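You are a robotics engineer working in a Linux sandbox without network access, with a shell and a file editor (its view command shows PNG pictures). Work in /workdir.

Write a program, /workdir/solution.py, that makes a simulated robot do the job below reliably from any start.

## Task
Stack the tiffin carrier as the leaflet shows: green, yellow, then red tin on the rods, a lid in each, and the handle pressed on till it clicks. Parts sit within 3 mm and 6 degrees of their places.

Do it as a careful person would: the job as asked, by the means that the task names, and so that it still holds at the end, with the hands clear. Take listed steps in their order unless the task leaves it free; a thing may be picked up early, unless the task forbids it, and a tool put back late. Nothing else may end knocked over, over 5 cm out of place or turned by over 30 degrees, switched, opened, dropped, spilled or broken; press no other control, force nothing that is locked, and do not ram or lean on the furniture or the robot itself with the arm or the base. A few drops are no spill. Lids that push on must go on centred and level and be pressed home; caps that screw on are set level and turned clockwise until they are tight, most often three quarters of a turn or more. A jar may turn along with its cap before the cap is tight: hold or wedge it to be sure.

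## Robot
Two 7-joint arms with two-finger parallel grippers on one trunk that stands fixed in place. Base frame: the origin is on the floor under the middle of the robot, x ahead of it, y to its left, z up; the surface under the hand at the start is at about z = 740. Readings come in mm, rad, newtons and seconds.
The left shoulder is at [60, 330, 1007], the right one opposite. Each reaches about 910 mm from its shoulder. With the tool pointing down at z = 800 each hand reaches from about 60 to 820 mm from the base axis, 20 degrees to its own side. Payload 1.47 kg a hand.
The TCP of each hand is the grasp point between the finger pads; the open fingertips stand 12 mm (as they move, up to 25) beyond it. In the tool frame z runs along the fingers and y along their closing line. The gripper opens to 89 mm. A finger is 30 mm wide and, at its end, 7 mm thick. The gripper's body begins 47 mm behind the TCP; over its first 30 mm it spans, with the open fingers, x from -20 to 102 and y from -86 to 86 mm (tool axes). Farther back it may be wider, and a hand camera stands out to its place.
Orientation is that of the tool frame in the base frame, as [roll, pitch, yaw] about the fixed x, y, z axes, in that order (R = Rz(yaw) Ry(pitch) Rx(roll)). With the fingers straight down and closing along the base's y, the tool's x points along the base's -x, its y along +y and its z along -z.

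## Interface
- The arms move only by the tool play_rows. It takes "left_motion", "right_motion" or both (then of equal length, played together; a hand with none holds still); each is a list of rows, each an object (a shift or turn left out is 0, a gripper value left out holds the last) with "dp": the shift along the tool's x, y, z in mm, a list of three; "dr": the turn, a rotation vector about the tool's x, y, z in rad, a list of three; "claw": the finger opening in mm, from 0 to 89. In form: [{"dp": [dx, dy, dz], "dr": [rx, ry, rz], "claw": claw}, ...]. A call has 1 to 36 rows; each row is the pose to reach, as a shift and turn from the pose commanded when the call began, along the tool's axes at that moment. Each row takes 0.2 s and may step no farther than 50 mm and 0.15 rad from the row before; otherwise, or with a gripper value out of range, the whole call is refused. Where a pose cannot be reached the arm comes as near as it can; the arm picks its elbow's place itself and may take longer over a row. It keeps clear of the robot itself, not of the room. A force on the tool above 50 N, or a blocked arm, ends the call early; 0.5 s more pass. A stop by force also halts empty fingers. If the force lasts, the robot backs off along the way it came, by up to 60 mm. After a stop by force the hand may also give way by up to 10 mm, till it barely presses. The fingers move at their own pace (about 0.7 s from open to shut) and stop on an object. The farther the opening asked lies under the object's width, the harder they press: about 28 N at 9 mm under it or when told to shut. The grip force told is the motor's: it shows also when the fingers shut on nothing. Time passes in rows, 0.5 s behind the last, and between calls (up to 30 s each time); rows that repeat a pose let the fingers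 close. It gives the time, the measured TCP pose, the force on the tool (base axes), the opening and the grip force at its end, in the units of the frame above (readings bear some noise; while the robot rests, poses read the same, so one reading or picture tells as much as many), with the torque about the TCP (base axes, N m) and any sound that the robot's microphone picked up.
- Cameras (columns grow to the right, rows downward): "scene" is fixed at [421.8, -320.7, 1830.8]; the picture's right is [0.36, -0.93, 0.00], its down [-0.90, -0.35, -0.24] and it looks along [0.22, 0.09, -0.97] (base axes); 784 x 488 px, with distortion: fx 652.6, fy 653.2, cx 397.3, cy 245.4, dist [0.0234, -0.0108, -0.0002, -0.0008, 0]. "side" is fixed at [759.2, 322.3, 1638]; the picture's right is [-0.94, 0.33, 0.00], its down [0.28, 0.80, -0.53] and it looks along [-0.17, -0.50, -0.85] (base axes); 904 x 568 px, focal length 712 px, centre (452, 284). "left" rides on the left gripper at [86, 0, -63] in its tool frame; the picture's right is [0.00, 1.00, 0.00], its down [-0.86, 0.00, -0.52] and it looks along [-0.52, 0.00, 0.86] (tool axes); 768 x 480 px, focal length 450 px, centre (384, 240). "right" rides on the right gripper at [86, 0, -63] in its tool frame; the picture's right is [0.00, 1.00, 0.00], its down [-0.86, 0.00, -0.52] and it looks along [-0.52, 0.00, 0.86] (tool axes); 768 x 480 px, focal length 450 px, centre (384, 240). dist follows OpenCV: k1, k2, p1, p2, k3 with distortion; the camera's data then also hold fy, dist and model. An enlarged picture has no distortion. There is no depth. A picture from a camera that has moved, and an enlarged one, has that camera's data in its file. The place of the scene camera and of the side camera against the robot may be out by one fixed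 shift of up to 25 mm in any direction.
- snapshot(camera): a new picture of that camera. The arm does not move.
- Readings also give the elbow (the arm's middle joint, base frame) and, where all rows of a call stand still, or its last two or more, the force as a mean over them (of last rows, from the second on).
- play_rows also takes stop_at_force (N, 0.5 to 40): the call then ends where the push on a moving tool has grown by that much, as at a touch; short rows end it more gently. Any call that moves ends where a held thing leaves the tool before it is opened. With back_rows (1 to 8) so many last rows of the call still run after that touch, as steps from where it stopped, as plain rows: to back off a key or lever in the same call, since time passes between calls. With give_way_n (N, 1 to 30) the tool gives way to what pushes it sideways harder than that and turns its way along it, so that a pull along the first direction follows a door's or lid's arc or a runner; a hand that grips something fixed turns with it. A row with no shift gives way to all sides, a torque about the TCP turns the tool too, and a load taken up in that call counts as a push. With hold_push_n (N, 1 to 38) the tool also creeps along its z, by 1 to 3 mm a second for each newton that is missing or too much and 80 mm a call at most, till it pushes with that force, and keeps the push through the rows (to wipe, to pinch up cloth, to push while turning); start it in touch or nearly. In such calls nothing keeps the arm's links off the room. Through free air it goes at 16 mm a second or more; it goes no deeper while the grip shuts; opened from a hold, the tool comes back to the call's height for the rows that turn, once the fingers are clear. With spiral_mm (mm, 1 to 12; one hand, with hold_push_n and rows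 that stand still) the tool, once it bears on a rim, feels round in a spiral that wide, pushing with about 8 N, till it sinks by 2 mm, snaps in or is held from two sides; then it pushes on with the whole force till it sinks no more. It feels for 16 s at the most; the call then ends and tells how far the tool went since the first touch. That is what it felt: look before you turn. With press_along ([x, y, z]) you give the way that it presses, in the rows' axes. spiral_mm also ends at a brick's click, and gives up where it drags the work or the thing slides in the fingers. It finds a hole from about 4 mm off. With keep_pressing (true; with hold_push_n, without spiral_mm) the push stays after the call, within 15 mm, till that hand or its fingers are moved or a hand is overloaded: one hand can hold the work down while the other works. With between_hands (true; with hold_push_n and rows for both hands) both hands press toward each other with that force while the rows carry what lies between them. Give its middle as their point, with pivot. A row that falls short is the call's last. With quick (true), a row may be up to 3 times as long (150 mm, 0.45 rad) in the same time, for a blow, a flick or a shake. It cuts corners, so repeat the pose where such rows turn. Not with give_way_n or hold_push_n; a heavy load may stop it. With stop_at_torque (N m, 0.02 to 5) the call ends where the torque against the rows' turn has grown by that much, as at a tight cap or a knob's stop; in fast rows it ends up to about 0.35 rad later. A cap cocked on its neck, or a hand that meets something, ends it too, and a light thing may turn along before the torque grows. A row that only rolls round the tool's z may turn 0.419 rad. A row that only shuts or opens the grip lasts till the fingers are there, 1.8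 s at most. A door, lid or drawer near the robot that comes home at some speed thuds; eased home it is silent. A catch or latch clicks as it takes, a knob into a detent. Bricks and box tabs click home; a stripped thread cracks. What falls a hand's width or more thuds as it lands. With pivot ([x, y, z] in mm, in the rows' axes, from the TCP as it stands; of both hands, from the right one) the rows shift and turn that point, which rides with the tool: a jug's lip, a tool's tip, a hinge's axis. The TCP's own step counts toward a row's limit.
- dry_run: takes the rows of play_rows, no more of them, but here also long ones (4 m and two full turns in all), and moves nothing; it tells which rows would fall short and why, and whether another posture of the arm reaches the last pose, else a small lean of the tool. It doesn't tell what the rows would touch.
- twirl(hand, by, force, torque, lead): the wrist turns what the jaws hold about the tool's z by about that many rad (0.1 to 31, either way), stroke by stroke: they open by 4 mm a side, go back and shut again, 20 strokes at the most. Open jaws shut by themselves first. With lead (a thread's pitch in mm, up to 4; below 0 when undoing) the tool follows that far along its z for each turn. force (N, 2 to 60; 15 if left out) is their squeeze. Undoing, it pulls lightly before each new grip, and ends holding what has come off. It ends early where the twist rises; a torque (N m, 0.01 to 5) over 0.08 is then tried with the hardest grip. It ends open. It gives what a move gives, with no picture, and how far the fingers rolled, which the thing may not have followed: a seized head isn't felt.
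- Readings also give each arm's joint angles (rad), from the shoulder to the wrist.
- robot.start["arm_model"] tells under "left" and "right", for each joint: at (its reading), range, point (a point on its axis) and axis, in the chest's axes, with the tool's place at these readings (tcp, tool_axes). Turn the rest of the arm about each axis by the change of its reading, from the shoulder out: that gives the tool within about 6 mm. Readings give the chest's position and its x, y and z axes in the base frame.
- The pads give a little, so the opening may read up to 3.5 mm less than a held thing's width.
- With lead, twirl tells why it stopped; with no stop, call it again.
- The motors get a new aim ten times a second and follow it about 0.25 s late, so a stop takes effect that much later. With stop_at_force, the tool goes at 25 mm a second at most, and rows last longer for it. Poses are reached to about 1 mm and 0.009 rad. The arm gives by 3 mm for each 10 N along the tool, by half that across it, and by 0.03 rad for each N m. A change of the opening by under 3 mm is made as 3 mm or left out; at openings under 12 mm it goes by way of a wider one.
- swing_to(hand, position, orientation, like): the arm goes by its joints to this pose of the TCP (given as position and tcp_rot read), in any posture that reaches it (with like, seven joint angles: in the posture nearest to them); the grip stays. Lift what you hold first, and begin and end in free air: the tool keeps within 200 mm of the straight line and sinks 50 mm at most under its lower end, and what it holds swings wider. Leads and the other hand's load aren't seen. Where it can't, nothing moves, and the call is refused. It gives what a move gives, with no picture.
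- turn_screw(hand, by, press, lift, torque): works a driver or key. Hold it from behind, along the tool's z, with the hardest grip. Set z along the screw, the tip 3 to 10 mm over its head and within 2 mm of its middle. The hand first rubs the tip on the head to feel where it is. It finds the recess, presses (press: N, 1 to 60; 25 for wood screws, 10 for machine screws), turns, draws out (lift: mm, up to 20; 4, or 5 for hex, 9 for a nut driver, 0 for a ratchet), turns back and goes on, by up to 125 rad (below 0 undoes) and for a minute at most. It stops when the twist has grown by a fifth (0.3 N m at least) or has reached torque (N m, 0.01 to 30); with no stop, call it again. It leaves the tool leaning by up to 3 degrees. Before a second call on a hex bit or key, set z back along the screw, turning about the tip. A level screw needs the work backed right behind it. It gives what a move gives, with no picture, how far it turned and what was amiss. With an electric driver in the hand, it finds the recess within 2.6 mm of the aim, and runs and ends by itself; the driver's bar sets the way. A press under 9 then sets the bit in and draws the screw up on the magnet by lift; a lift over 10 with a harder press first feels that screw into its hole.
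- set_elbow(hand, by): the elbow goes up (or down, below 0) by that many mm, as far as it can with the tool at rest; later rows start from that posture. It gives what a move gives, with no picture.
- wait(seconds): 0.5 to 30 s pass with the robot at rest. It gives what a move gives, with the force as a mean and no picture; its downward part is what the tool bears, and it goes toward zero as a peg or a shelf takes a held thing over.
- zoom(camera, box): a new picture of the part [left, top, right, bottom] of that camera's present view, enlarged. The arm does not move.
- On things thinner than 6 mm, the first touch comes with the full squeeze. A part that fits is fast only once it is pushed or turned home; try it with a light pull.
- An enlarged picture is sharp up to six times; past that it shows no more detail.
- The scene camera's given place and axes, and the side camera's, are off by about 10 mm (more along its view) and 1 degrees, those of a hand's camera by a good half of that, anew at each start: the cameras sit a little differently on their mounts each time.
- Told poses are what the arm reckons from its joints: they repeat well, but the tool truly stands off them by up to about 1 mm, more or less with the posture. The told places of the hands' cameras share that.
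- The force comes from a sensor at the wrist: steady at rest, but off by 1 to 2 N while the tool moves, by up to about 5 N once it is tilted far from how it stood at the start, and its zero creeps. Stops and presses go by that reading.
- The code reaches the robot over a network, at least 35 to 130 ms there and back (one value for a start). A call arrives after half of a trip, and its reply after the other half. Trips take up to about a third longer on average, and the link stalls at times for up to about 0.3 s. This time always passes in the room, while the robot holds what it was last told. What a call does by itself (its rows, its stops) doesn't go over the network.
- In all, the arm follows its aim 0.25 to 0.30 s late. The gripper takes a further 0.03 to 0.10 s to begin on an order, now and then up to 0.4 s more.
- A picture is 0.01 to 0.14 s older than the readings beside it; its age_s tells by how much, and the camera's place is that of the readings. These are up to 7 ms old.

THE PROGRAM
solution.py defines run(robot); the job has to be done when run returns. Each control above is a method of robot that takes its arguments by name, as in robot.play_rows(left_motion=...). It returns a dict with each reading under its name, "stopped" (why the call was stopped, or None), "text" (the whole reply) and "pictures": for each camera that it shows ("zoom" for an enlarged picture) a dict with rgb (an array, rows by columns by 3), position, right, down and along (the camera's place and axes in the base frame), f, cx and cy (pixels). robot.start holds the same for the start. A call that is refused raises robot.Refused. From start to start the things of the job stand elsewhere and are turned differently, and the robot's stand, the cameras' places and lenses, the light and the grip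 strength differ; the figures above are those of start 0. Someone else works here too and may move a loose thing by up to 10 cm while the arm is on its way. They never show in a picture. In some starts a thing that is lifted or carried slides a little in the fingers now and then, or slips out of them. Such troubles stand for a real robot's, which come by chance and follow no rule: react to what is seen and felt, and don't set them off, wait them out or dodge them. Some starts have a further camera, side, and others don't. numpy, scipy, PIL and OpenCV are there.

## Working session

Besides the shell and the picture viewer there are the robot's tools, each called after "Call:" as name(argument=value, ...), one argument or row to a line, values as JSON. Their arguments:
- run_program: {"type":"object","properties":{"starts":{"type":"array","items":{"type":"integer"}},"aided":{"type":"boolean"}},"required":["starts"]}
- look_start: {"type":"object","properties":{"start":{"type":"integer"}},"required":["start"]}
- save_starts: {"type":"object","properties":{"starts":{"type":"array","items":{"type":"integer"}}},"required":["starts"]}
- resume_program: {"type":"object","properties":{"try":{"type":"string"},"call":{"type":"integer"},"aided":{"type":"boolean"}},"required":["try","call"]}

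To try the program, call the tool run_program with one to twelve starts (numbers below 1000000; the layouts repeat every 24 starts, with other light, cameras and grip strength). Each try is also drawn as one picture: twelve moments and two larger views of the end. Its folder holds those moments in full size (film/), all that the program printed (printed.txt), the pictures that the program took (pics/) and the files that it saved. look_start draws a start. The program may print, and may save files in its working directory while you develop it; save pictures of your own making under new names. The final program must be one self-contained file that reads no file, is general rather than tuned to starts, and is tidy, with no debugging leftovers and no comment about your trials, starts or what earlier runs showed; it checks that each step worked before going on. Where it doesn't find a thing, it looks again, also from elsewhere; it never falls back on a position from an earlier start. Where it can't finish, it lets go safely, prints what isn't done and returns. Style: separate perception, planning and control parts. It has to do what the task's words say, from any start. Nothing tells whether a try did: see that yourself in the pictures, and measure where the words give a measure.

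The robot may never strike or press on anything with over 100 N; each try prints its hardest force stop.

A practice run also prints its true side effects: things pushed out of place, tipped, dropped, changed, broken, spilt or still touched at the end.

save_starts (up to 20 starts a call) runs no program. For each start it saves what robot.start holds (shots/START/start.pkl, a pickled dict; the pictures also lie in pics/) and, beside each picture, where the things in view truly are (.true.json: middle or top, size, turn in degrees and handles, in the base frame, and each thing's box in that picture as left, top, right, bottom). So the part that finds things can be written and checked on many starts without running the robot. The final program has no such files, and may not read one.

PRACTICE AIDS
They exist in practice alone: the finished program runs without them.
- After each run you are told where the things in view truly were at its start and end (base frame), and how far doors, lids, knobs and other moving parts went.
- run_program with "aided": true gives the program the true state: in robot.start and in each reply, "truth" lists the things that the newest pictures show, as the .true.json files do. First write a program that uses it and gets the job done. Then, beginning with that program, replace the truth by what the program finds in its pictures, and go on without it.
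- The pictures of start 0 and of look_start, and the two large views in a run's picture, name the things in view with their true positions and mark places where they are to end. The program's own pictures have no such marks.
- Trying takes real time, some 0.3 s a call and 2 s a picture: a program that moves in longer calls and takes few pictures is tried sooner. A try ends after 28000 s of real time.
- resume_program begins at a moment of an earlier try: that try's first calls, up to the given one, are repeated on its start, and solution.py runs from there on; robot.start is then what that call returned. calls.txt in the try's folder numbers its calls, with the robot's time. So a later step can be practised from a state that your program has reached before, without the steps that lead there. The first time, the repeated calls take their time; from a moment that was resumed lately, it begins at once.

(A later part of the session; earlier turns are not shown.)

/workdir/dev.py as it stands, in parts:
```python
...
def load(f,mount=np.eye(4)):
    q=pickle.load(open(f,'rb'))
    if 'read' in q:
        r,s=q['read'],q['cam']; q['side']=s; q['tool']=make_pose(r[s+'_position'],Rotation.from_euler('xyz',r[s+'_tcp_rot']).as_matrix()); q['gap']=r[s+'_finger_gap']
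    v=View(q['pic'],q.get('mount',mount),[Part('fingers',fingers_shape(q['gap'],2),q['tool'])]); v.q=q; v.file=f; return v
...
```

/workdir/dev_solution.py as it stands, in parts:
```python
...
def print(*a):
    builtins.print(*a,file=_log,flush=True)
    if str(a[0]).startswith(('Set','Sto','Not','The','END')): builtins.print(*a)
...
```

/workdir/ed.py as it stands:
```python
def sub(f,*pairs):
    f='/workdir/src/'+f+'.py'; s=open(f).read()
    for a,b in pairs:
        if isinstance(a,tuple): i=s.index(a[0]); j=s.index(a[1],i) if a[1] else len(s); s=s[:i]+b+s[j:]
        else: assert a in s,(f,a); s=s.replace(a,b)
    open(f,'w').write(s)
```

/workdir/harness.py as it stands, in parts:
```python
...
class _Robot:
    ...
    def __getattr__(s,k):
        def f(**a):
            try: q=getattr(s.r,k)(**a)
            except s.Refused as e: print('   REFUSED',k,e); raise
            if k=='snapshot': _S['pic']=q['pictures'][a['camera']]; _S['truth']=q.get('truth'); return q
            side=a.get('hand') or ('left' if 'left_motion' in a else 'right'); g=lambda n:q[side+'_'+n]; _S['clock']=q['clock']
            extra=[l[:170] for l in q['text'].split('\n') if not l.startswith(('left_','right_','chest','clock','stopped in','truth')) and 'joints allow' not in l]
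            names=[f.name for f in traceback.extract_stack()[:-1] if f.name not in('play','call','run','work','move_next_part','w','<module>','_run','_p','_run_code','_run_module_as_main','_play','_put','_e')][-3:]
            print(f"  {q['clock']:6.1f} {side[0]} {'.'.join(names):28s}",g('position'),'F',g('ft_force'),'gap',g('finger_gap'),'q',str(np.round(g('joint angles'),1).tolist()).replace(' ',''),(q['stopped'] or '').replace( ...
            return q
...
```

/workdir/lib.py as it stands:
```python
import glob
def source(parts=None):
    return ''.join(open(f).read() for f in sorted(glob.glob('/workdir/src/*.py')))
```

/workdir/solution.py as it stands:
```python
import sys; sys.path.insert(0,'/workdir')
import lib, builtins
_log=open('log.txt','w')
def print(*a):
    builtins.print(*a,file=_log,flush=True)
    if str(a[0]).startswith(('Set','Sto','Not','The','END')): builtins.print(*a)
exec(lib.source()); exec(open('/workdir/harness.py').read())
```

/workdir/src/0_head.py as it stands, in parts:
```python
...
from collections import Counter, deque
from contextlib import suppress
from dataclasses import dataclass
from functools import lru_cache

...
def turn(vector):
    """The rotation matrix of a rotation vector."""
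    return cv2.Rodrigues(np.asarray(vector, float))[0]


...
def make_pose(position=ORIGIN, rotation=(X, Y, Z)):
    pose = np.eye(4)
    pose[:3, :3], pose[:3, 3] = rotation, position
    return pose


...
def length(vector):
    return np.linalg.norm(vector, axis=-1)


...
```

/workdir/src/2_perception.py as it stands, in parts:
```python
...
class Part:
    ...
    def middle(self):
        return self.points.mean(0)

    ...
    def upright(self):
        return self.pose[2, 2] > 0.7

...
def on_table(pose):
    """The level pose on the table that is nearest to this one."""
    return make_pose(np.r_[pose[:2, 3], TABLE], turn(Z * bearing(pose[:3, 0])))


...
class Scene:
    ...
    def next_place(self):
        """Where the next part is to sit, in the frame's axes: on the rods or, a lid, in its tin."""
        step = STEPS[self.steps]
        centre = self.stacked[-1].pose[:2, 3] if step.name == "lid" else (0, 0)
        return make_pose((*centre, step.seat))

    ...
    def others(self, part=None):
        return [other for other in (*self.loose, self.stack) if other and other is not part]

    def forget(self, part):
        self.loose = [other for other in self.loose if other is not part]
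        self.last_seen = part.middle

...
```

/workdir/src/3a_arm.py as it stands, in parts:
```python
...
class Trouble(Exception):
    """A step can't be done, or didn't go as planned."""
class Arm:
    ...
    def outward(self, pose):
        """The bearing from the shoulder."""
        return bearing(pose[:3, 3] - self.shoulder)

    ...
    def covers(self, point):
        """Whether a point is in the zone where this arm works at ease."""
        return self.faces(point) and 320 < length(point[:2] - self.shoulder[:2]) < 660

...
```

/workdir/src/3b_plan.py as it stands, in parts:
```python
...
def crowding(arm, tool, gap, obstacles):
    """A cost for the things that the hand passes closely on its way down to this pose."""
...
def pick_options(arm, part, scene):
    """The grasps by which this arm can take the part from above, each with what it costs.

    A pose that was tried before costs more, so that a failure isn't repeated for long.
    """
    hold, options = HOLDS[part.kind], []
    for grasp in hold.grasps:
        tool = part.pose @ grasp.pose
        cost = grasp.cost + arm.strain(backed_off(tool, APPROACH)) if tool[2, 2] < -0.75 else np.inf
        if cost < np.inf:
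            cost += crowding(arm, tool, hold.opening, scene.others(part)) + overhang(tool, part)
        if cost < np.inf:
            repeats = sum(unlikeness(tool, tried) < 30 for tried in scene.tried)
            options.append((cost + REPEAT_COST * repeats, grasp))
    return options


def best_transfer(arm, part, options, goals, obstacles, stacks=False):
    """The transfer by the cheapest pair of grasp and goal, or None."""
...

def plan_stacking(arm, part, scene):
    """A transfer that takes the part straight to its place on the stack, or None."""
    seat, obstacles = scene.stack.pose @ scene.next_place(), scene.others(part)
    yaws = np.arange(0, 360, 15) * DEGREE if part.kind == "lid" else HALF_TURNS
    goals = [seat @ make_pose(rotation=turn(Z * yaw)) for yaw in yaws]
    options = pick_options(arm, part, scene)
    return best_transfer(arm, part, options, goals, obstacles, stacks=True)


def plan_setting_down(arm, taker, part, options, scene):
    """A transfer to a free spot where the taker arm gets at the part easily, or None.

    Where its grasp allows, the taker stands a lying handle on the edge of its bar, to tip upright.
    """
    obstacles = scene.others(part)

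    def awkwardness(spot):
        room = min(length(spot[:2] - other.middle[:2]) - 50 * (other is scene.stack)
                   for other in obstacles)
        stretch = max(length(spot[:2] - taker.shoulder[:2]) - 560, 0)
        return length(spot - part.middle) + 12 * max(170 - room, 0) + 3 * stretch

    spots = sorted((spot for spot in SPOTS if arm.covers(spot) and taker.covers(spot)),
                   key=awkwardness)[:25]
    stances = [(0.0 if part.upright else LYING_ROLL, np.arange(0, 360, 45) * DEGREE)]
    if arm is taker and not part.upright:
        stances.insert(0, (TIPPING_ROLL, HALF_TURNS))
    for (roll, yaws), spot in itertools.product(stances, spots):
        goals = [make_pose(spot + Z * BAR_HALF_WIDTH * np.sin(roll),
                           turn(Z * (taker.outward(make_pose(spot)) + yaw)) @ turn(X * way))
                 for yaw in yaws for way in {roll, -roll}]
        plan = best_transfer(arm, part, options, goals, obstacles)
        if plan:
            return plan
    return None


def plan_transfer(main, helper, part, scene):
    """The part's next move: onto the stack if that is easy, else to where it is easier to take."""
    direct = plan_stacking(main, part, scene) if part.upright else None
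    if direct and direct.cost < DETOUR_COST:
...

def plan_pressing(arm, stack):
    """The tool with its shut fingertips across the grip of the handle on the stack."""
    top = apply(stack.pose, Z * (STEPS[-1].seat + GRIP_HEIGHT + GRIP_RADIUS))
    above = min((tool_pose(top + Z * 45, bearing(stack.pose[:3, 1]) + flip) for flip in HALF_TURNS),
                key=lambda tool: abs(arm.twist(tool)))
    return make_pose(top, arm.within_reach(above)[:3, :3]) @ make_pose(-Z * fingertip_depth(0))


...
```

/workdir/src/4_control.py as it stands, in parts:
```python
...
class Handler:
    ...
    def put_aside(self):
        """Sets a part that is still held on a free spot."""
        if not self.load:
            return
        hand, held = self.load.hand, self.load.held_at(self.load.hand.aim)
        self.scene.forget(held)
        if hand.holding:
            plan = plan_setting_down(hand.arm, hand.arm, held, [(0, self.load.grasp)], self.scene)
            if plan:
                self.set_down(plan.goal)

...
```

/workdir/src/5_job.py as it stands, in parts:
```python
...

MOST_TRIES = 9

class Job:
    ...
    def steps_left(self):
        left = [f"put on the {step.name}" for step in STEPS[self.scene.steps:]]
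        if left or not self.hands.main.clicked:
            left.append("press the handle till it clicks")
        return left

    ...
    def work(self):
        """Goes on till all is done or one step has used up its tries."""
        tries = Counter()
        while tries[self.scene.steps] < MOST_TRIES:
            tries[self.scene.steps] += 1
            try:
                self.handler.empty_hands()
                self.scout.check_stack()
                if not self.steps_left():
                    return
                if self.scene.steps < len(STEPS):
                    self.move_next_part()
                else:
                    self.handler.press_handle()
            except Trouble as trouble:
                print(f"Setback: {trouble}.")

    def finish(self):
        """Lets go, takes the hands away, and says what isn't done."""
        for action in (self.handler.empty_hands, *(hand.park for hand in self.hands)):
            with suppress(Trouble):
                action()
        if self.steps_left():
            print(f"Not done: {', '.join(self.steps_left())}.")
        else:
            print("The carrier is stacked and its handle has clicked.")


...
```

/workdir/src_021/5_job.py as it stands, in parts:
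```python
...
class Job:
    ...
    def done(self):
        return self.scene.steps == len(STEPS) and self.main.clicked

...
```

```bash
cd /workdir && cat src/2_perception.py
```

```text
# ======================================================================================= perception

POOR_MATCH, GOOD_MATCH, SURE_MATCH = 0.45, 0.6, 0.68
DIRECTIONS = 8  # of edges in a picture
HUES = {"green": -155 * DEGREE, "yellow": -65 * DEGREE, "red": 0.0}
MAP_CORNER, MAP_SIZE, MAP_STEP = np.array([180.0, -850.0]), (600, 960), 1.5


@dataclass
class Part:
    """A shape at a pose; match is the share of its edges that the last picture bore out."""

    name: str
    shape: Shape
    pose: np.ndarray
    match: float = 0.0

    @property
    def kind(self):
        return self.name.split()[-1]

    @property
    def points(self):
        return apply(self.pose, self.shape.points)

    @property
    def middle(self):
        return self.points.mean(0)

    @property
    def upright(self):
        return self.pose[2, 2] > 0.7

    def at(self, pose, match=0.0):
        return Part(self.name, self.shape, pose, match)

    def hides(self, points, eye):
        own = inverse(self.pose)
        return self.shape.hides(apply(own, points), apply(own, eye))


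class View:
    """A picture of a hand camera.

    The mount is the camera's true pose in its told frame; masks are parts that are in the way.
    """

    def __init__(self, picture, mount=None, masks=()):
        axes = np.array([picture["right"], picture["down"], picture["along"]]).T
        told = make_pose(picture["position"], Rotation.from_matrix(axes).as_matrix())
        self.camera = told if mount is None else told @ mount
        self.eye, self.masks = self.camera[:3, 3], masks
        self.focal, self.centre = picture["f"], np.array([picture["cx"], picture["cy"]]) - 0.5
        self.rgb = picture["rgb"].astype(np.float32)
        self.rgb *= 120 / max(np.median(self.rgb), 1)
        red, green, blue = cv2.split(self.rgb)
        self.channels = cv2.merge([
            cv2.GaussianBlur(0.3 * red + 0.59 * green + 0.11 * blue, (0, 0), 0.7),
            cv2.GaussianBlur(1.2 * (red - green), (0, 0), 1.0),
            cv2.GaussianBlur((red + green) / 2 - blue, (0, 0), 1.0)])
        self.slopes, self.edge_maps = slopes_of(self.channels), {}

    def project(self, points):
        seen = apply(inverse(self.camera), points)
        return seen[:, :2] / np.maximum(seen[:, 2:], 1) * self.focal + self.centre

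    def shows(self, points, others=()):
        """Which points are in the picture, and behind neither the fingers nor the other parts."""
        pixels = self.project(points)
        shown = np.all((pixels > 3) & (pixels < np.array(self.rgb.shape[1::-1]) - 4), axis=1)
        for other in (*self.masks, *others):
            shown &= ~other.hides(points, self.eye)
        return shown

    def colours(self, points):
        columns, rows = np.round(self.project(points)).astype(int).T
        return self.rgb[rows, columns]

    def from_above(self, image, height):
        """The image as it falls on the level plane at this height; columns run along x."""
        lens = np.array([[self.focal, 0, self.centre[0]], [0, self.focal, self.centre[1]], Z])
        plane = np.c_[X * MAP_STEP, Y * MAP_STEP, np.r_[MAP_CORNER, height] - self.eye]
        return cv2.warpPerspective(image, lens @ self.camera[:3, :3].T @ plane, MAP_SIZE,
                                   flags=cv2.INTER_LINEAR | cv2.WARP_INVERSE_MAP,
                                   borderMode=cv2.BORDER_REPLICATE)

    def edge_map(self, spread):
        """How near each pixel is to an edge, within spread px, in one layer for each direction."""
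        if spread not in self.edge_maps:
            ridges = cv2.Canny(*((16 * slope).astype(np.int16) for slope in self.slopes), 20, 20)
            grain = grain_of(self.slopes) * (ridges > 0)
            layers = [np.clip(3 * (grain * np.exp(-2j * np.pi * layer / DIRECTIONS)).real
                              - 1.8 * abs(grain), 0, 1) for layer in range(DIRECTIONS)]
            layers = cv2.GaussianBlur(np.dstack(layers).astype(np.float32), (0, 0), spread)
            self.edge_maps[spread] = np.minimum(2.5 * spread * layers, 1)
        return self.edge_maps[spread]

    def normals(self, points, directions):
        """Unit vectors in the picture, across the edges that run through these points."""
        along = unit(self.project(points + 0.1 * directions) - self.project(points))
        return along[:, ::-1] * [1, -1]

    def nearest_edges(self, points, directions, spread):
        """Looks across each edge sample for a like edge in the picture, within about spread px.

        Gives each sample's normal in the picture, how far along it the edge is, and a weight.
        """
        pixels, normals = self.project(points), self.normals(points, directions)
        step = max(0.5, spread / 8)
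        offsets = steps_within(2.5 * spread + 1, step)
        grid = (pixels[:, None] + offsets[:, None] * normals[:, None]).astype(np.float32)
        right, down = (cv2.remap(slope, grid, None, cv2.INTER_CUBIC) for slope in self.slopes)
        across = length(right * normals[:, None, :1] + down * normals[:, None, 1:])
        along = length(right * normals[:, None, 1:] - down * normals[:, None, :1])[:, 1:-1]
        before, here, after = across[:, :-2], across[:, 1:-1], across[:, 2:]
        peak = (here > before) & (here >= after) & (here > 1.5 * along)
        bend = np.minimum(before - 2 * here + after, -1e-6)
        where = offsets[1:-1] + step * np.where(peak, 0.5 * (before - after) / bend, 0)
        votes = peak * here ** 2 / (here ** 2 + 16) * np.exp(-0.5 * (where / spread) ** 2)
        total = votes.sum(1)
        return normals, (votes * where).sum(1) / (total + 1e-9), 1.3 * total / (total + 0.3)


def slopes_of(image):
    return [cv2.Scharr(image, -1, dx, 1 - dx, scale=1 / 32) for dx in (1, 0)]


def grain_of(slopes):
    """Edges as complex numbers: twice the normal's angle, and a strength from 0 to 1."""
    grain = ((slopes[0] + 1j * slopes[1]) ** 2).sum(2)
    return grain / (abs(grain) + 20)


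def visible_edges(view, part, others):
    """Points, directions and weights of the part's edge samples that the view shows."""
    edges = part.shape.edges_seen_from(apply(inverse(part.pose), view.eye))
    edges = edges[view.shows(apply(part.pose, edges[:, :3]), others)]
    return apply(part.pose, edges[:, :3]), edges[:, 3:6] @ part.pose[:3, :3].T, edges[:, 6]


def doubt(sideways, height, tilt, yaw):
    """How far off a pose may be, from mm and degrees, for each figure of a step."""
    return MM_AND_DEGREES * [sideways, sideways, height, tilt, tilt, yaw]


def steps_within(limit, step):
    return step * np.arange(-int(limit / step), int(limit / step) + 1)


def search(view, part, leeway, others=()):
    """The best of all distances, yaws and sideways shifts within twice the leeway."""
    points, directions, weights = visible_edges(view, part, others)
    if not len(points):
        return part
    ray = points.mean(0) - view.eye
    scale = view.focal / (ray @ view.camera[:3, 2])
    spread = int(np.clip(round(0.8 * scale), 2, 4))
    edge_map, reach = view.edge_map(spread), steps_within(2 * leeway[0] * scale, spread)
    shifts = np.array(list(itertools.product(reach, reach)))
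    angle_step, best = spread / scale / RADIUS, (-np.inf, None)
    for depth, yaw in itertools.product(steps_within(2 * leeway[2], angle_step * length(ray)),
                                        steps_within(2 * leeway[5], angle_step)):
        pose = nudged(part.pose, np.r_[unit(ray) * depth, Z * yaw])
        change = pose @ inverse(part.pose)
        moved = apply(change, points)
        layer = np.round(bearing(view.normals(moved, directions @ change[:3, :3].T).T)
                         * DIRECTIONS / np.pi).astype(int) % DIRECTIONS
        columns, rows = (np.round(view.project(moved)).astype(int) + shifts[:, None]).T
        index = np.ravel_multi_index((rows, columns, layer[:, None]), edge_map.shape, mode="clip")
        scores = weights @ edge_map.take(index) / weights.sum()
        if scores.max() > best[0]:
            shift = view.camera[:3, :2] @ shifts[scores.argmax()] / scale
            best = scores.max(), shifted(pose, shift)
    return part.at(best[1])


def fit(view, part, leeway, others=(), pivot=None):
    """The part moved till its edges lie on the picture's.

    It keeps within about the leeway, which counts along and about the axes of the pivot. Its
    match is 0 where too little of it shows.
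    """
    found = search(view, part, leeway if pivot is None else doubt(3, 3, 0, 1.5), others)
    pivot = make_pose(part.pose[:3, 3]) if pivot is None else pivot
    lever, stiffness = inverse(pivot) @ part.pose, (1.5 / leeway) ** 2
    step = difference(inverse(pivot) @ found.pose @ inverse(lever), np.eye(4))
    for spread in (1.4, 1.2, 1.0, 0.8, 0.6, 0.5, 0.4, 0.35, 0.35):
        points, directions, weights = visible_edges(view, found, others)
        if weights.sum() < 25:
            return part.at(part.pose)
        seen = apply(inverse(view.camera), points)
        scale = view.focal / seen[:, 2:]
        normals, offsets, trust = view.nearest_edges(points, directions,
                                                     max(spread * np.median(scale), 0.8))
        pull = np.c_[normals, -(normals * seen[:, :2]).sum(1) / seen[:, 2]] * scale
        pull = pull @ view.camera[:3, :3].T @ pivot[:3, :3]
        rates = np.c_[pull, np.cross(apply(inverse(pivot), points) - step[:3], pull)]
        weighted = rates.T * weights * trust
        step += np.linalg.solve(weighted @ rates + np.diag(stiffness),
                                weighted @ offsets - stiffness * step)
        found = part.at(pivot @ nudged(np.eye(4), step) @ lever,
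                        (trust * weights ** 2).sum() / ((weights ** 2).sum() + 5))
    return found


def measure_mount(picture, tool, gap):
    """The camera's mount as the fingers in its picture show it, or None if they don't."""
    view, fingers = View(picture), Part("fingers", finger_edges(gap), tool)
    for sideways, angle in ((8, 0.01), (8, 0.01), (3, 0.4), (1, 0.4)):
        fingers = fit(view, fingers, doubt(sideways, 2 * sideways, angle, angle))
    if fingers.match < 0.8:
        return None
    return inverse(view.camera) @ tool @ inverse(fingers.pose) @ view.camera


def measure_part(view, part, others):
    """The part, whose pose is roughly known, as a close view shows it."""
    return fit(view, part, doubt(3, 2, 0.8, 0.1 if part.kind == "lid" else 1), others)


def peaks(response, least, most):
    """Rows and columns of the highest local maxima of a map."""
    rows, columns = np.nonzero((response == maximum_filter(response, 21)) & (response > least))
    return sorted(zip(rows, columns), key=lambda peak: -response[peak])[:most]


def map_point(row, column, height):
    return np.r_[MAP_CORNER + MAP_STEP * np.array([column, row]), height]


def kernel_grid(radius):
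    """The map's points around its origin, as complex numbers."""
    steps = steps_within(radius, MAP_STEP)
    return steps + 1j * steps[:, None]


def round_guesses(view, kind, floor):
    """Where level circles show that could be the top edges of a tin, a lid or the frame's base."""
    radii, height = {"tin": ([51], TIN_HEIGHT), "lid": ([46, 52], LID_HEIGHT),
                     "frame": ([BASE_RADIUS], BASE_HEIGHT)}[kind]
    grain = grain_of(slopes_of(view.from_above(view.channels, floor + height)))
    grid = kernel_grid(max(radii) + 6)
    band = sum(np.exp(-0.5 * ((abs(grid) - radius) / 2) ** 2) for radius in radii)
    kernel = band / band.sum() * np.exp(2j * np.angle(grid))
    response = cv2.filter2D(grain.real, -1, kernel.real) + cv2.filter2D(grain.imag, -1, kernel.imag)
    guesses = [Part(kind, SHAPES[kind], make_pose(map_point(*peak, floor)))
               for peak in peaks(response, 0.18, 7)]
    guesses = [search(view, guess, doubt(4, 7, 0, 0)) for guess in guesses
               if view.shows(guess.points).mean() > 0.4]
    return [search(view, guess, doubt(1, 0, 0, 0 if kind == "lid" else 45)) for guess in guesses]


def handle_guesses(view, floor):
    """Handles, upright and lying on either side, wherever a dark bar like the grip shows."""
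    warmth = view.from_above(2 * view.rgb[:, :, 0] - view.rgb[:, :, 2], floor + GRIP_HEIGHT / 2)
    warmth = np.log(np.clip(warmth, 60, 140))
    yaws, responses = np.arange(0, 180, 10) * DEGREE, []
    for yaw in yaws:
        grid = kernel_grid(46) * np.exp(-1j * yaw)
        bar = (abs(grid.real) < 30) & (abs(grid.imag) < GRIP_RADIUS)
        around = (abs(grid.real) < 42) & (abs(grid.imag) < 2 * GRIP_RADIUS) & ~bar
        responses.append(cv2.filter2D(warmth, -1, around / around.sum() - bar / bar.sum()))
    responses, guesses = np.array(responses), []
    for row, column in peaks(responses.max(0), 0.2, 12):
        spot = map_point(row, column, floor + GRIP_HEIGHT / 2)
        if not view.shows(spot[None])[0]:
            continue
        ray, yaw = spot - view.eye, yaws[responses[:, row, column].argmax()]
        for roll in (0, LYING_ROLL, -LYING_ROLL):
            height = floor + (GRIP_RADIUS if roll else GRIP_HEIGHT)
            grip = view.eye + ray * (height - view.eye[2]) / ray[2]
            pose = make_pose(grip, turn(Z * yaw) @ turn(X * roll)) @ make_pose(-Z * GRIP_HEIGHT)
            guesses.append(Part("handle", SHAPES["handle"], pose))
    return guesses[:9]


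def guesses_of(view, kind, floor):
    return handle_guesses(view, floor) if kind == "handle" else round_guesses(view, kind, floor)


def name_of(view, part):
    """The part's kind and, of a tin, the colour of its rim, with its bare floor taken for grey."""
    if part.kind != "tin":
        return part.kind

    def tints(height, *radii):
        points = np.vstack([ring(Z * height, radius, 0, 60)[:, :3] for radius in radii])
        points = apply(part.pose, points)
        colours = np.log(view.colours(points[view.shows(points, [part])]) + 10)
        return colours[:, ::2] - colours[:, 1:2] if len(colours) else np.zeros((1, 2))

    rim = tints(TIN_HEIGHT, 50.7, 51.1) - np.median(tints(3, 10, 30, 45), axis=0)
    hue = bearing(rim[length(rim) >= np.median(length(rim))].mean(0))
    return min(HUES, key=lambda colour: abs(wrap(hue - HUES[colour]))) + " tin"


def find_parts(view):
    """The parts that rest flat on the table."""
    fits = [fit(view, guess, doubt(4, 7, 1.5, 4) if kind == "handle" else doubt(2, 4, 1.5, 1))
            for kind in SHAPES for guess in guesses_of(view, kind, TABLE)]
    parts = []
    for part in sorted(fits, key=lambda part: -part.match):
        if (part.match > GOOD_MATCH and view.shows(part.points).mean() > 0.6
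                and all(apart(part.pose, other.pose) > 50 for other in parts)):
            parts.append(Part(name_of(view, part), part.shape, part.pose, part.match))
    return parts


def find_askew(view, name, floors, known):
    """A part of this name that lies at a tilt on one of these floors and isn't known, or None."""
    kind = name.split()[-1]
    leeway = doubt(3, 7, 5, 0.1 if kind == "lid" else 4)

    def best_new(guesses):
        fits = [fit(view, guess, leeway) for guess in guesses]
        return [part for part in sorted(fits, key=lambda part: -part.match)
                if all(length(part.middle - old.middle) > 25 for old in known if old.kind == kind)]

    level = best_new(guess for floor in floors for guess in guesses_of(view, kind, floor))[:3]
    tilts = [ORIGIN] + [tilt * DEGREE * heading(way * DEGREE)
                        for tilt in (12, 26) for way in range(0, 360, 45)]
    for part in best_new(part.at(turned_about(part.pose, part.middle, tilt))
                         for part in level for tilt in tilts):
        if part.match > SURE_MATCH and name_of(view, part) == name:
            return Part(name, part.shape, part.pose, part.match)
    return None


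def stack_of(stacked, pose):
    """The frame as one part with those stacked on it, whose poses are in the frame's axes."""
    shape = sum((part.shape.moved(part.pose) for part in stacked), SHAPES["frame"])
    return Part("frame", shape, pose)


def on_table(pose):
    """The level pose on the table that is nearest to this one."""
    return make_pose(np.r_[pose[:2, 3], TABLE], turn(Z * bearing(pose[:3, 0])))


def stack_guesses(view, last, stackings):
    """Poses for a frame that bears one of these stackings: its last one, then the best in view."""
    yield on_table(last)
    fits = []
    for stacked in stackings:
        rounds = [(part.kind, part.pose[2, 3]) for part in stacked if part.kind != "handle"]
        kind, level = rounds[-1] if rounds else ("frame", 0)
        for guess in round_guesses(view, kind, TABLE + level):
            for yaw in np.arange(0, 180, 30) * DEGREE:
                stack = stack_of(stacked, on_table(make_pose(guess.pose[:3, 3], turn(Z * yaw))))
                fits.append(fit(view, search(view, stack, doubt(3, 0, 0, 8)), doubt(3, 1, 0.4, 2)))
    if fits:
        yield on_table(max(fits, key=lambda part: part.match).pose)


def measure_stack(view, pose, stacked):
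    """The stack near this pose and what is on it, or None unless the top part shows in its place.

    Tins have play on the rods and lids in the tins, so frame and top part are each measured alone.
    """
    whole = fit(view, stack_of(stacked, pose), doubt(3, 1, 0.4, 2))
    if whole.match < GOOD_MATCH:
        return None
    if not stacked:
        return whole, []
    frame = fit(view, stack_of([], whole.pose), doubt(0.6, 0.1, 0.05, 1), [whole])
    if frame.match < GOOD_MATCH:
        return None
    top, under = stacked[-1].at(frame.pose @ stacked[-1].pose), [stack_of(stacked[:-1], frame.pose)]
    yaw = 0.01 if top.kind == "lid" else 1
    seen = fit(view, top, doubt(2, 2, 2, yaw), under)
    off = difference(seen.pose, top.pose) / MM_AND_DEGREES
    if seen.match < GOOD_MATCH or length(off[:2]) > 3 or abs(off[2]) > 5 or length(off[3:]) > 4:
        return None
    seen = fit(view, top, doubt(2, 0.01, 0.01, yaw), under)
    stacked = [*stacked[:-1], seen.at(inverse(frame.pose) @ seen.pose)]
    return stack_of(stacked, frame.pose), stacked


class Scene:
    """What is known of the table."""

    def __init__(self):
        self.loose = []  # the parts that aren't stacked yet
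        self.stacked = []  # the parts on the frame, in its axes, from the bottom up
        self.stack = None  # the frame with those parts, as one part
        self.last_seen = None  # where the part was that last dropped out of the loose ones
        self.tried = []  # the tool poses at which a hand has gone for a part

    @property
    def steps(self):
        """How many of the leaflet's steps are done."""
        return len(self.stacked)

    def next_place(self):
        """Where the next part is to sit, in the frame's axes: on the rods or, a lid, in its tin."""
        step = STEPS[self.steps]
        centre = self.stacked[-1].pose[:2, 3] if step.name == "lid" else (0, 0)
        return make_pose((*centre, step.seat))

    def named(self, name):
        return [part for part in self.loose if part.name == name]

    def others(self, part=None):
        return [other for other in (*self.loose, self.stack) if other and other is not part]

    def forget(self, part):
        self.loose = [other for other in self.loose if other is not part]
        self.last_seen = part.middle

    def lacks(self, name):
        return len(self.named(name)) < [step.name for step in STEPS[self.steps:]].count(name)

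    def complete(self):
        return self.stack and not any(self.lacks(step.name) for step in STEPS)

    def at_stack(self, part):
        """Whether a loose part lies on the stack or against it."""
        return apart(part.pose, self.stack.pose) < 2 * RADIUS

    def in_stack(self, part):
        """Whether what was taken for a loose part is a piece of the stack."""
        top = TABLE + STEPS[self.steps - 1].seat + 8 if self.steps else -np.inf
        return self.stack and apart(part.pose, self.stack.pose) < 50 and part.pose[2, 3] < top

    def note_parts(self, view):
        """Takes in the parts that the view shows, and drops those that it shows to be gone."""
        found = [part for part in find_parts(view) if not self.in_stack(part)]
        frames = [part for part in found if part.kind == "frame"]
        if frames and not self.stack:
            self.stack = frames[0]
        found = [part for part in found if part.kind != "frame"]
        self.loose = found + [old for old in self.loose
                              if all(apart(old.pose, new.pose) > 50 for new in found)
                              and view.shows(old.points, self.others(old)).mean() < 0.9]
        return found + self.note_fallen(view)

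    def note_fallen(self, view):
        """Takes in the next part if it went missing and shows on the stack or on other parts."""
        step = STEPS[min(self.steps, len(STEPS) - 1)]
        if self.last_seen is None or not self.lacks(step.name):
            return []
        floors = TABLE + np.array([8, 40, step.entry if step.name == "lid" else step.seat])
        known = self.loose + [part.at(self.stack.pose @ part.pose) for part in self.stacked]
        fallen = list(filter(None, [find_askew(view, step.name, floors, known)]))
        self.loose += fallen
        return fallen

    def note_stack(self, view):
        """Measures the stack, and counts the next step if it shows as done. Tells if it is seen."""
        centred = [top.at(make_pose(Z * top.pose[2, 3])) for top in self.stacked[-1:]]
        added = [Part(step.name, SHAPES[step.name.split()[-1]], self.next_place())
                 for step in STEPS[self.steps:self.steps + 1]]
        before, after = self.stacked[:-1] + centred, self.stacked + added
        if self.confirm(view, on_table(self.stack.pose), after):
            return True
        self.note_fallen(view)
        if any(map(self.at_stack, self.loose)):
            seen = fit(view, self.stack, doubt(8, 1, 0.4, 4), self.loose)
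            self.stack = seen if seen.match > GOOD_MATCH else self.stack
            return True
        return any(self.confirm(view, pose, stacked)
                   for pose in stack_guesses(view, self.stack.pose, (after, before))
                   for stacked in (after, before))

    def confirm(self, view, pose, stacked):
        """Takes in a stack of these parts near this pose, if the view shows one."""
        seen = measure_stack(view, pose, stacked)
        if seen:
            self.stack, self.stacked = seen
            self.loose = [part for part in self.loose if not self.in_stack(part)]
        return bool(seen)
```

```bash
cd /workdir && cat > e1.py <<'EOF'
from ed import sub
sub('0_head',("from contextlib import suppress\n","from contextlib import suppress\nfrom copy import copy\n"))
sub('2_perception',
('''    def lacks(self, name):''','''    def without(self, part):
        scene = copy(self)
        scene.forget(part)
        return scene

    def lacks(self, name):'''))
sub('3b_plan',
('''crowding(arm, tool, hold.opening, scene.others(part))''','''crowding(arm, tool, hold.opening, scene.others())'''),
(('''def plan_stacking(''','''def plan_pressing('''),
'''def plan_stacking(arm, part, scene):
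    """A transfer that takes the part straight to its place on the stack, or None."""
    seat = scene.stack.pose @ scene.next_place()
    yaws = np.arange(0, 360, 15) * DEGREE if part.kind == "lid" else HALF_TURNS
    goals = [seat @ make_pose(rotation=turn(Z * yaw)) for yaw in yaws]
    options = pick_options(arm, part, scene)
    return best_transfer(arm, part, options, goals, scene.others(), stacks=True)


def free_spots(arm, taker, part, scene):
    """Spots on the table for both arms, the roomy ones near the part first."""

    def awkwardness(spot):
        room = min(length(spot[:2] - other.middle[:2]) - 50 * (other is scene.stack)
                   for other in scene.others())
        stretch = max(length(spot[:2] - taker.shoulder[:2]) - 560, 0)
        return length(spot - part.middle) + 12 * max(170 - room, 0) + 3 * stretch

    shared = [spot for spot in SPOTS if arm.covers(spot) and taker.covers(spot)]
    return sorted(shared, key=awkwardness)[:25]


def plan_setting_down(arm, taker, part, scene, options=None):
    """A transfer to a free spot where the taker arm gets at the part easily, or None.

    Where its grasp allows, the taker stands a lying handle on the edge of its bar, to tip upright.
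    """
    options, plans = options or pick_options(arm, part, scene), []
    stances = [(0.0 if part.upright else LYING_ROLL, np.arange(0, 360, 45) * DEGREE)]
    if arm is taker and not part.upright:
        stances.insert(0, (TIPPING_ROLL, HALF_TURNS))
    for roll, yaws in stances:
        for spot in free_spots(arm, taker, part, scene):
            goals = [make_pose(spot + Z * BAR_HALF_WIDTH * np.sin(roll),
                               turn(Z * (taker.outward(make_pose(spot)) + yaw)) @ turn(X * way))
                     for yaw in yaws for way in {roll, -roll}]
            plans += filter(None, [best_transfer(arm, part, options, goals, scene.others())])
            if plans and all(plans[-1].cost < cost + 1 for cost, _ in options):
                break
        if plans:
            return min(plans, key=lambda plan: plan.cost)
    return None


def total_cost(plan, main, part, scene, most_detours=2):
    """The cost of a transfer together with those that the main arm then needs to stack the part."""
    if plan and plan.stacks:
        return plan.cost
    if not plan or not most_detours:
        return np.inf
    if part.at(plan.goal).upright:
        sequel = plan_stacking(main, part.at(on_table(plan.goal)), scene)
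    else:
        sequel = plan_setting_down(main, main, part.at(plan.goal), scene)
    return plan.cost + DETOUR_COST + total_cost(sequel, main, part, scene, most_detours - 1)


def plan_transfer(main, helper, part, scene):
    """The part's next move: onto the stack if that is easy, else to where it is easier to take."""
    scene = scene.without(part)
    direct = plan_stacking(main, part, scene) if part.upright else None
    if direct and direct.cost < DETOUR_COST:
        return direct
    plans = [direct] + [plan_setting_down(arm, main, part, scene) for arm in (main, helper)]
    if not any(plans):
        raise Trouble(f"the {part.name} can't be taken where it lies")
    return min(filter(None, plans), key=lambda plan: total_cost(plan, main, part, scene))


'''))
sub('4_control',('''held, [(0, self.load.grasp)], self.scene)''','''held, self.scene, [(0, self.load.grasp)])'''))
sub('5_job',('MOST_TRIES = 9','''MOST_TRIES = 12


def attempt(*actions):
    """Does the actions in turn, up to the first setback. Tells whether all of them worked."""
    try:
        for action in actions:
            action()
    except Trouble as trouble:
        print(f"Setback: {trouble}.")
        return False
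    return True'''),
(('''        tries = Counter()''','''        if self.steps_left():
            print(f"Not'''),'''        tries = Counter()
        while True:
            checked = attempt(self.handler.empty_hands, self.scout.check_stack)
            tries[self.scene.steps] += 1
            if (checked and not self.steps_left()) or tries[self.scene.steps] > MOST_TRIES:
                return
            if checked:
                all_on = self.scene.steps == len(STEPS)
                attempt(self.handler.press_handle if all_on else self.move_next_part)

    def finish(self):
        """Lets go, takes the hands away, and says what isn't done."""
        attempt(self.handler.empty_hands)
        for hand in self.hands:
            attempt(hand.park)
'''))
EOF
python e1.py && python lint.py; sed -i "s/'_put','_e')/'_put','_e','attempt')/" harness.py; (time python t_plan.py) 2>&1 | cut -c1-200; python t_rand.py
```

```text
unused ['run']
undefined []
1705 lines
0 r True g0.0/0 l0.0/0 y0.0/0 l0.5/1 r2.3/2 l1.0/1 h>R0.0/0 h0.0/0 6s
1 r True g0.0/1* l0.0/0* y0.0/1 l0.0/0* r0.0/1 l>L0.0/0 l0.0/0* h0.6/1 5s
2 r True g0.0/0 l0.0/0 y0.0/0[95, 62]* l>L0.0/0 l0.0/0 r0.0/1 l2.4/2* h>R0.5/1 h0.0/0[95] 11s
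3 r True g0.0/0 l1.0/4* y0.0/0 l3.1/4* r0.0/0 l>L0.0/0 l1.0/1 h>L4.5/5[192, 95]* h1.1/2 12s
4 r True g0.0/0 l0.0/0* y0.0/0 l0.5/1 r0.0/0 l>L0.0/0 l0.0/0 h2.6/5[128] 8s
5 r True g0.0/0 l1.0/4 y0.0/0 l1.7/3 r0.0/0 l>L0.0/0 l0.0/0 h0.5/1 5s
6 r True g0.0/0 l0.0/0 y0.0/0 l1.0/1* r0.0/0 l>L0.0/0 l0.0/0 h>R0.0/1 h0.0/0 13s
7 r True g0.0/1 l0.0/0* y0.0/1* l>L0.0/0 l0.0/0 r0.0/0[95] l>L1.7/2 l0.0/0 h>R2.0/3[128, 62]* h0.0/0 13s
8 r True g0.0/0 l0.0/0 y0.0/0 l1.7/3 r0.0/0 l>L0.0/0 l0.0/0 h>R3.0/3* h>R0.5/1 h0.0/0 13s
9 r True g0.0/1 l0.0/0* y0.0/0 l1.7/3* r0.0/0** l>L0.0/0 l0.0/0 h>R0.5/1 h0.0/0 9s
10 r True g0.0/0 l0.0/0 y0.0/0 l>L0.0/0* l0.0/0* r0.0/0 l>L0.0/0 l0.0/0* h>R0.5/1* h0.0/0 12s
11 r True g0.0/0 l0.0/0 y0.0/0 l1.0/1 r0.0/0 l>L0.0/0 l0.0/0 h>R1.0/1* h0.0/0 8s
12 r True g0.0/0[95] l0.0/0* y0.0/1 l>L0.0/0 l0.0/0 r0.0/0 l1.7/2* h>R0.0/0[62, 62, 95]** h0.0/0 9s
13 r True g0.0/0 l0.0/0 y0.0/0 l1.7/3 r0.0/0 l>L0.0/0 l0.0/0 h>R0.0/0 h0.0/0 12s
14 r True g0.0/0 l0.0/0 y0.0/0 l>L1.7/2* l0.0/0 r0.0/0 l>L0.0/0 l0.0/0 h>R1.0/1* h>R0.6/1 h0.0/0 17s
15 r True g0.0/0 l0.0/0 y0.0/0 l>L0.0/0 l0.0/0 r0.0/0 l>L0.0/0 l0.0/0 h>R0.5/1[95, 62]* h0.0/0 14s
16 r True g0.0/0 l0.0/0 y0.0/0 l>L0.0/0 l0.0/0 r0.0/0 l>L0.5/1 l0.0/0 h0.0/0* 6s
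17 r True g0.0/0 l0.0/0* y0.0/0 l>L0.0/0 l0.0/0 r0.0/0 l>L0.0/0 l0.0/0 h>R2.4/3* h0.0/0 12s
18 r True g0.0/0 l0.0/0 y0.0/0 l1.0/1 r0.0/0 l>L3.1/3* l0.0/0 h>R0.6/1 h0.0/0 8s
19 r True g0.0/0 l0.0/0 y0.0/1 l1.7/3 r0.0/0 l>L0.5/1 l0.0/0[62, 95]* h1.6/3[127, 62]* 5s
20 r True g0.0/0 l0.0/0 y0.0/0 l>L0.0/0 l0.0/0 r0.0/0 l>L0.0/0[62, 95]* l0.0/0 h>R0.5/1 h0.0/0 12s
21 r True g0.0/0 l0.5/1* y>L0.0/0 y0.0/1 l1.7/3[187, 62]* r0.0/0* l>L0.0/0 l0.0/0 h>R0.0/0 h0.0/0[95, 62]* 13s
22 r True g0.0/0 l0.0/0* y0.0/0* l>L0.5/1 l0.0/0 r0.0/0 l>L0.0/0 l0.0/0 h>R0.0/0 h0.0/0 12s
23 r True g0.0/1 l0.0/0* y0.0/0 l0.5/1* r0.0/0 l>L0.5/1 l0.0/0 h>R2.3/2* h0.0/0 7s

real	2m5.173s
user	3m59.413s
sys	0m0.837s
4 [700. -93.] -8 [833.   1.] 97 lying FAIL
10 [ 702. -151.] -61 [ 829. -148.] -111 up FAIL
50 [670. -32.] -162 [825. -53.] 96 lying FAIL
55 [678. -25.] 79 [811. -26.] -106 lying FAIL
```

```bash
cd /workdir && cat > e1.py <<'EOF'
from ed import sub
sub('3a_arm',("DETOUR_COST, REPEAT_COST = 3.5, 1.0\n","DETOUR_COST, REPEAT_COST = 3.5, 1.0\nFAIR_MARGIN = 1.0  # a plan that costs only this much more than the cheapest grasp will do\n"))
sub('3b_plan',("cost < cost + 1 for","cost < cost + FAIR_MARGIN for"))
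EOF
python e1.py; python lint.py; cat src/1_shapes.py; python -c "import lib;open('solution.py','w').write(lib.source())"; python -c "import solution"; cp solution.py cand_032.py
```

```text
unused ['run']
undefined []
1706 lines
# =========================================================================================== shapes
# Each part has its origin under its middle, its z up and its x along the line through the rods.

TABLE = 740.0
ROD_X, ROD_HEIGHT, BASE_RADIUS, BASE_HEIGHT = 63.6, 174.0, 55.3, 5.0
RADIUS, TIN_HEIGHT, TIER, EAR_LOW, EAR_HIGH = 52.0, 48.2, 50.0, 29.8, 37.0
LID_HEIGHT, LID_PLUG, LID_FLOOR, KNOB_RADIUS = 16.8, 15.0, 2.0, 9.0
GRIP_HEIGHT, GRIP_RADIUS, BAR_HALF_WIDTH, LYING_ROLL = 40.0, 7.7, 11.7, 96 * DEGREE
PAD_HALF_WIDTH, FINGERTIP, FINGER_LINK, WIDEST_GAP = 16.0, 25.0, 55.0, 89.0
SHARP, FAINT = 1.0, 0.3  # how much an edge counts in a picture


def line(start, end, weight, count):
    """Samples of a straight edge: rows of point, direction and weight."""
    start, end = np.array(start, float), np.array(end, float)
    points = start + (end - start) * ((np.arange(count) + 0.5) / count)[:, None]
    return np.c_[points, np.tile(unit(end - start), (count, 1)), np.full(count, weight)]


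def ring(centre, radius, weight, count, plane=(X, Y)):
    """Samples of a round edge."""
    angles = ((np.arange(count) + 0.5) * 2 * np.pi / count)[:, None]
    out = np.cos(angles) * plane[0] + np.sin(angles) * plane[1]
    forward = np.cos(angles) * plane[1] - np.sin(angles) * plane[0]
    return np.c_[np.array(centre) + radius * out, forward, np.full(count, weight)]


class Tube:
    """A cylinder from start to end, hollow where it has a bore."""

    def __init__(self, start, end, radius, bore=0.0):
        self.start, self.end = np.array(start, float), np.array(end, float)
        self.radius, self.bore = radius, bore
        self.axis, self.height = unit(self.end - self.start), length(self.end - self.start)

    def hides(self, points, rays):
        """Which of the rays that leave the points run through this solid."""
        skin = 0.2
        along, speed = (points - self.start) @ self.axis, rays @ self.axis + 1e-9
        ends = np.array([skin - along, self.height - skin - along]) / speed
        offset = points - self.start - along[:, None] * self.axis
        drift = rays - speed[:, None] * self.axis
        square = (drift * drift).sum(1) + 1e-12
        middle = -(offset * drift).sum(1) / square
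        miss = (offset * offset).sum(1) - middle ** 2 * square

        def inside(radius):
            half = np.sqrt(np.maximum(radius ** 2 - miss, 0) / square)
            enter = np.maximum(np.maximum(ends.min(0), middle - half), 0)
            return np.maximum(np.minimum(ends.max(0), middle + half) - enter, 0)

        return inside(self.radius - skin) - (inside(self.bore + skin) if self.bore else 0) > 0.01

    def distance(self, points):
        along = (points - self.start) @ self.axis
        out = length(points - self.start - along[:, None] * self.axis)
        return np.hypot(np.maximum(np.maximum(out - self.radius, self.bore - out), 0),
                        np.maximum(np.maximum(-along, along - self.height), 0))

    def moved(self, pose):
        return Tube(*apply(pose, [self.start, self.end]), self.radius, self.bore)

    def outline(self, eye, weight, count):
        """Samples of the two straight edges that an eye sees along the sides."""
        side = eye - self.start - ((eye - self.start) @ self.axis) * self.axis
        angle = np.arccos(min(self.radius / max(length(side), 1e-6), 1.0))
        offsets = [self.radius * turn(self.axis * way) @ unit(side) for way in (angle, -angle)]
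        return np.vstack([line(self.start + off, self.end + off, weight, count) for off in offsets])


class Block:
    """A box between two opposite corners."""

    def __init__(self, corner, opposite):
        self.low, self.high = np.minimum(corner, opposite), np.maximum(corner, opposite)

    def hides(self, points, rays):
        skin = 0.2
        planes = np.array([self.low + skin - points, self.high - skin - points]) / (rays + 1e-9)
        return planes.max(0).min(1) > np.maximum(planes.min(0).max(1), 0)

    def distance(self, points):
        return length(np.maximum(np.maximum(self.low - points, points - self.high), 0))

    def moved(self, pose):
        return Block(*apply(pose, [self.low, self.high]))


class Shape:
    """A thing in its own frame: its solids, its edges, and the tubes whose outline shows."""

    def __init__(self, solids, edges=(), outlines=()):
        self.solids, self.outlines = list(solids), list(outlines)
        self.edges = np.vstack([np.empty((0, 7)), *edges])
        sides = [tube.outline(1000 * (X + Y), *how) for tube, *how in self.outlines]
        self.points = np.vstack([self.edges, *sides])[:, :3]

    def __add__(self, other):
        return Shape(self.solids + other.solids, [self.edges, other.edges],
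                     self.outlines + other.outlines)

    def moved(self, pose):
        """The shape at a pose that is hardly turned."""
        edges = np.c_[apply(pose, self.edges[:, :3]), self.edges[:, 3:]]
        return Shape([solid.moved(pose) for solid in self.solids], [edges],
                     [(tube.moved(pose), *how) for tube, *how in self.outlines])

    def hides(self, points, eye):
        rays, hidden = unit(eye - points), np.zeros(len(points), bool)
        for solid in self.solids:
            hidden |= solid.hides(points, rays)
        return hidden

    def edges_seen_from(self, eye):
        edges = np.vstack([self.edges] + [tube.outline(eye, *how) for tube, *how in self.outlines])
        return edges[~self.hides(edges[:, :3], eye)]

    def distance(self, points):
        return min(solid.distance(points).min(initial=np.inf) for solid in self.solids)


def upright_tube(x, low, high, radius, bore=0.0):
    return Tube((x, 0, low), (x, 0, high), radius, bore)


def tin_shape():
    bore, ear, hole = 49.8, 8.85, 4.0
    wall = upright_tube(0, 2.3, TIN_HEIGHT, RADIUS, bore)
    solids = [wall, upright_tube(0, 0, 3, bore + 0.5)]
    edges = [ring(wall.start, RADIUS, FAINT, 48), ring(wall.end, RADIUS, SHARP, 60),
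             ring(wall.end, bore, SHARP, 60)]
    for x in (-ROD_X, ROD_X):
        eye = upright_tube(x, EAR_LOW, EAR_HIGH, ear, hole)
        solids += [eye, Block((0.82 * x, -4, eye.start[2]), (0.89 * x, 4, eye.end[2] + 0.3))]
        edges += [ring(eye.end, ear, SHARP, 24), ring(eye.end, hole, SHARP, 16),
                  ring(eye.start, ear, FAINT, 24)]
    return Shape(solids, edges, [(wall, FAINT, 10)])


def lid_shape():
    plug, bore = 48.3, 45.9
    knob = upright_tube(0, LID_FLOOR, 14.5, KNOB_RADIUS)
    flange = upright_tube(0, LID_PLUG, LID_HEIGHT, RADIUS, bore)
    solids = [knob, flange, upright_tube(0, 0, LID_HEIGHT, plug, bore),
              upright_tube(0, 0, LID_FLOOR, plug)]
    edges = [ring(flange.end, RADIUS, SHARP, 60), ring(flange.end, bore, SHARP, 60),
             ring(flange.start, RADIUS, FAINT, 48), ring(ORIGIN, plug, FAINT, 48),
             ring(knob.start, KNOB_RADIUS, SHARP, 30), ring(knob.end, KNOB_RADIUS, SHARP, 30)]
    return Shape(solids, edges, [(knob, SHARP, 6)])


def frame_shape():
    tab_x, tab_y, top = 71.5, 10.6, BASE_HEIGHT
    solids = [upright_tube(0, 0, top, BASE_RADIUS), Block((-tab_x, -tab_y, 0), (tab_x, tab_y, top))]
    edges = [ring(Z * top, BASE_RADIUS, SHARP, 60), ring(ORIGIN, BASE_RADIUS, FAINT, 60)]
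    outlines = []
    for end in (-1, 1):
        rod = upright_tube(end * ROD_X, top, ROD_HEIGHT - 3, 2.9)
        solids.append(rod)
        outlines.append((rod, FAINT, 36))
        edges += [ring(rod.end, rod.radius, SHARP, 20),
                  line((end * tab_x, -tab_y, top), (end * tab_x, tab_y, top), SHARP, 8)]
        edges += [line((end * BASE_RADIUS, y, top), (end * tab_x, y, top), SHARP, 6)
                  for y in (-tab_y, tab_y)]
    return Shape(solids, edges, outlines)


def handle_shape():
    bar_x, bar_y, bar_z = 56.4, BAR_HALF_WIDTH, 5.0
    grip = Tube((-30, 0, GRIP_HEIGHT), (30, 0, GRIP_HEIGHT), GRIP_RADIUS)
    solids = [grip, Block((-bar_x, -bar_y, 0), (bar_x, bar_y, bar_z))]
    edges, outlines = [], [(grip, SHARP, 16)]
    for end in (-1, 1):
        bush = upright_tube(end * ROD_X, 0, 12, 9.0, 3.4)
        post = upright_tube(end * 42.4, bar_z, 30, 2.8)
        solids += [bush, post, Tube((end * 30, 0, GRIP_HEIGHT), (end * 42, 0, 38), 2.8)]
        outlines += [(bush, FAINT, 5), (post, SHARP, 6)]
        edges += [ring((end * 30, 0, GRIP_HEIGHT), GRIP_RADIUS, SHARP, 12, (Y, Z)),
                  ring(bush.start, bush.radius, FAINT, 20), ring(bush.end, bush.radius, SHARP, 20),
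                  ring(bush.end, bush.bore, SHARP, 12)]
        edges += [line((-bar_x, end * bar_y, z), (bar_x, end * bar_y, z), SHARP, 16)
                  for z in (0, bar_z)]
    return Shape(solids, edges, outlines)


def fingertip_depth(gap):
    """How far the fingertips, which swing on links, stand beyond the TCP."""
    return FINGERTIP - FINGER_LINK + np.sqrt(FINGER_LINK ** 2 - (gap / 2 - 9) ** 2)


def fingers_shape(gap, margin=0.0):
    """Plate, rib and root of both fingers."""
    tip, inner = fingertip_depth(gap), gap / 2
    sections = ((PAD_HALF_WIDTH, 7, tip), (8, 14, tip - 9), (14, 26, tip - 41))
    return Shape(Block((-half_width - margin, side * (inner - margin), -47),
                       (half_width + margin, side * (inner + thickness + margin), front + margin))
                 for side in (-1, 1) for half_width, thickness, front in sections)


def finger_edges(gap):
    """The edges of pads, plates and ribs that a hand's own camera sees of its fingers.

    Their ends count along the tool's x, outward from the pad and back from the fingertip.
    """
    edges = [((11.6, 0.15, 0.9), (-14.4, 0.15, 0.9), 14), ((-15.2, 0.15, 2), (-15.2, 0.15, 18), 12),
             ((15.6, 2.7, 2.3), (15.6, 6.3, 2.3), 6), ((15.6, 7, 3), (15.6, 7, 11), 10),
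             ((7.2, 11, 11), (7.2, 13.5, 11), 5), ((7.2, 14.1, 12), (7.2, 14.1, 28), 12)]
    corner = np.array([0, gap / 2, -fingertip_depth(gap)])
    return Shape([], [line(*((corner + ends) * [1, side, -1]), SHARP, count)
                      for *ends, count in edges for side in (-1, 1)])


@lru_cache(maxsize=None)
def gripper_shape(gap):
    """Fingers, knuckles, housing, connector box, camera, its stalk and the last link."""
    knuckles = 52 + gap / 2
    return fingers_shape(gap) + Shape([
        Block((-14, -knuckles, -80), (14, knuckles, -28)), Block((-30, -53, -150), (30, 53, -47)),
        Block((-56, -16, -122), (-30, 16, -80)), Block((72, -13, -102), (108, 13, -60)),
        Block((30, -7, -128), (80, 7, -88)), upright_tube(0, -150, -75, 38),
        upright_tube(0, -295, -150, 48)])


@dataclass
class Step:
    """A step of the leaflet: the part, and its levels as it engages and as it sits."""

    name: str
    entry: float
    seat: float


def leaflet_steps():
    for tier, colour in enumerate(("green", "yellow", "red")):
        foot = BASE_HEIGHT + tier * TIER
        yield Step(f"{colour} tin", ROD_HEIGHT - EAR_LOW, foot)
        yield Step("lid", foot + TIN_HEIGHT, foot + TIN_HEIGHT - LID_PLUG)
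    yield Step("handle", ROD_HEIGHT, BASE_HEIGHT + 3 * TIER + 1.5)


STEPS = list(leaflet_steps())
SHAPES = {"tin": tin_shape(), "lid": lid_shape(), "handle": handle_shape(), "frame": frame_shape()}
```

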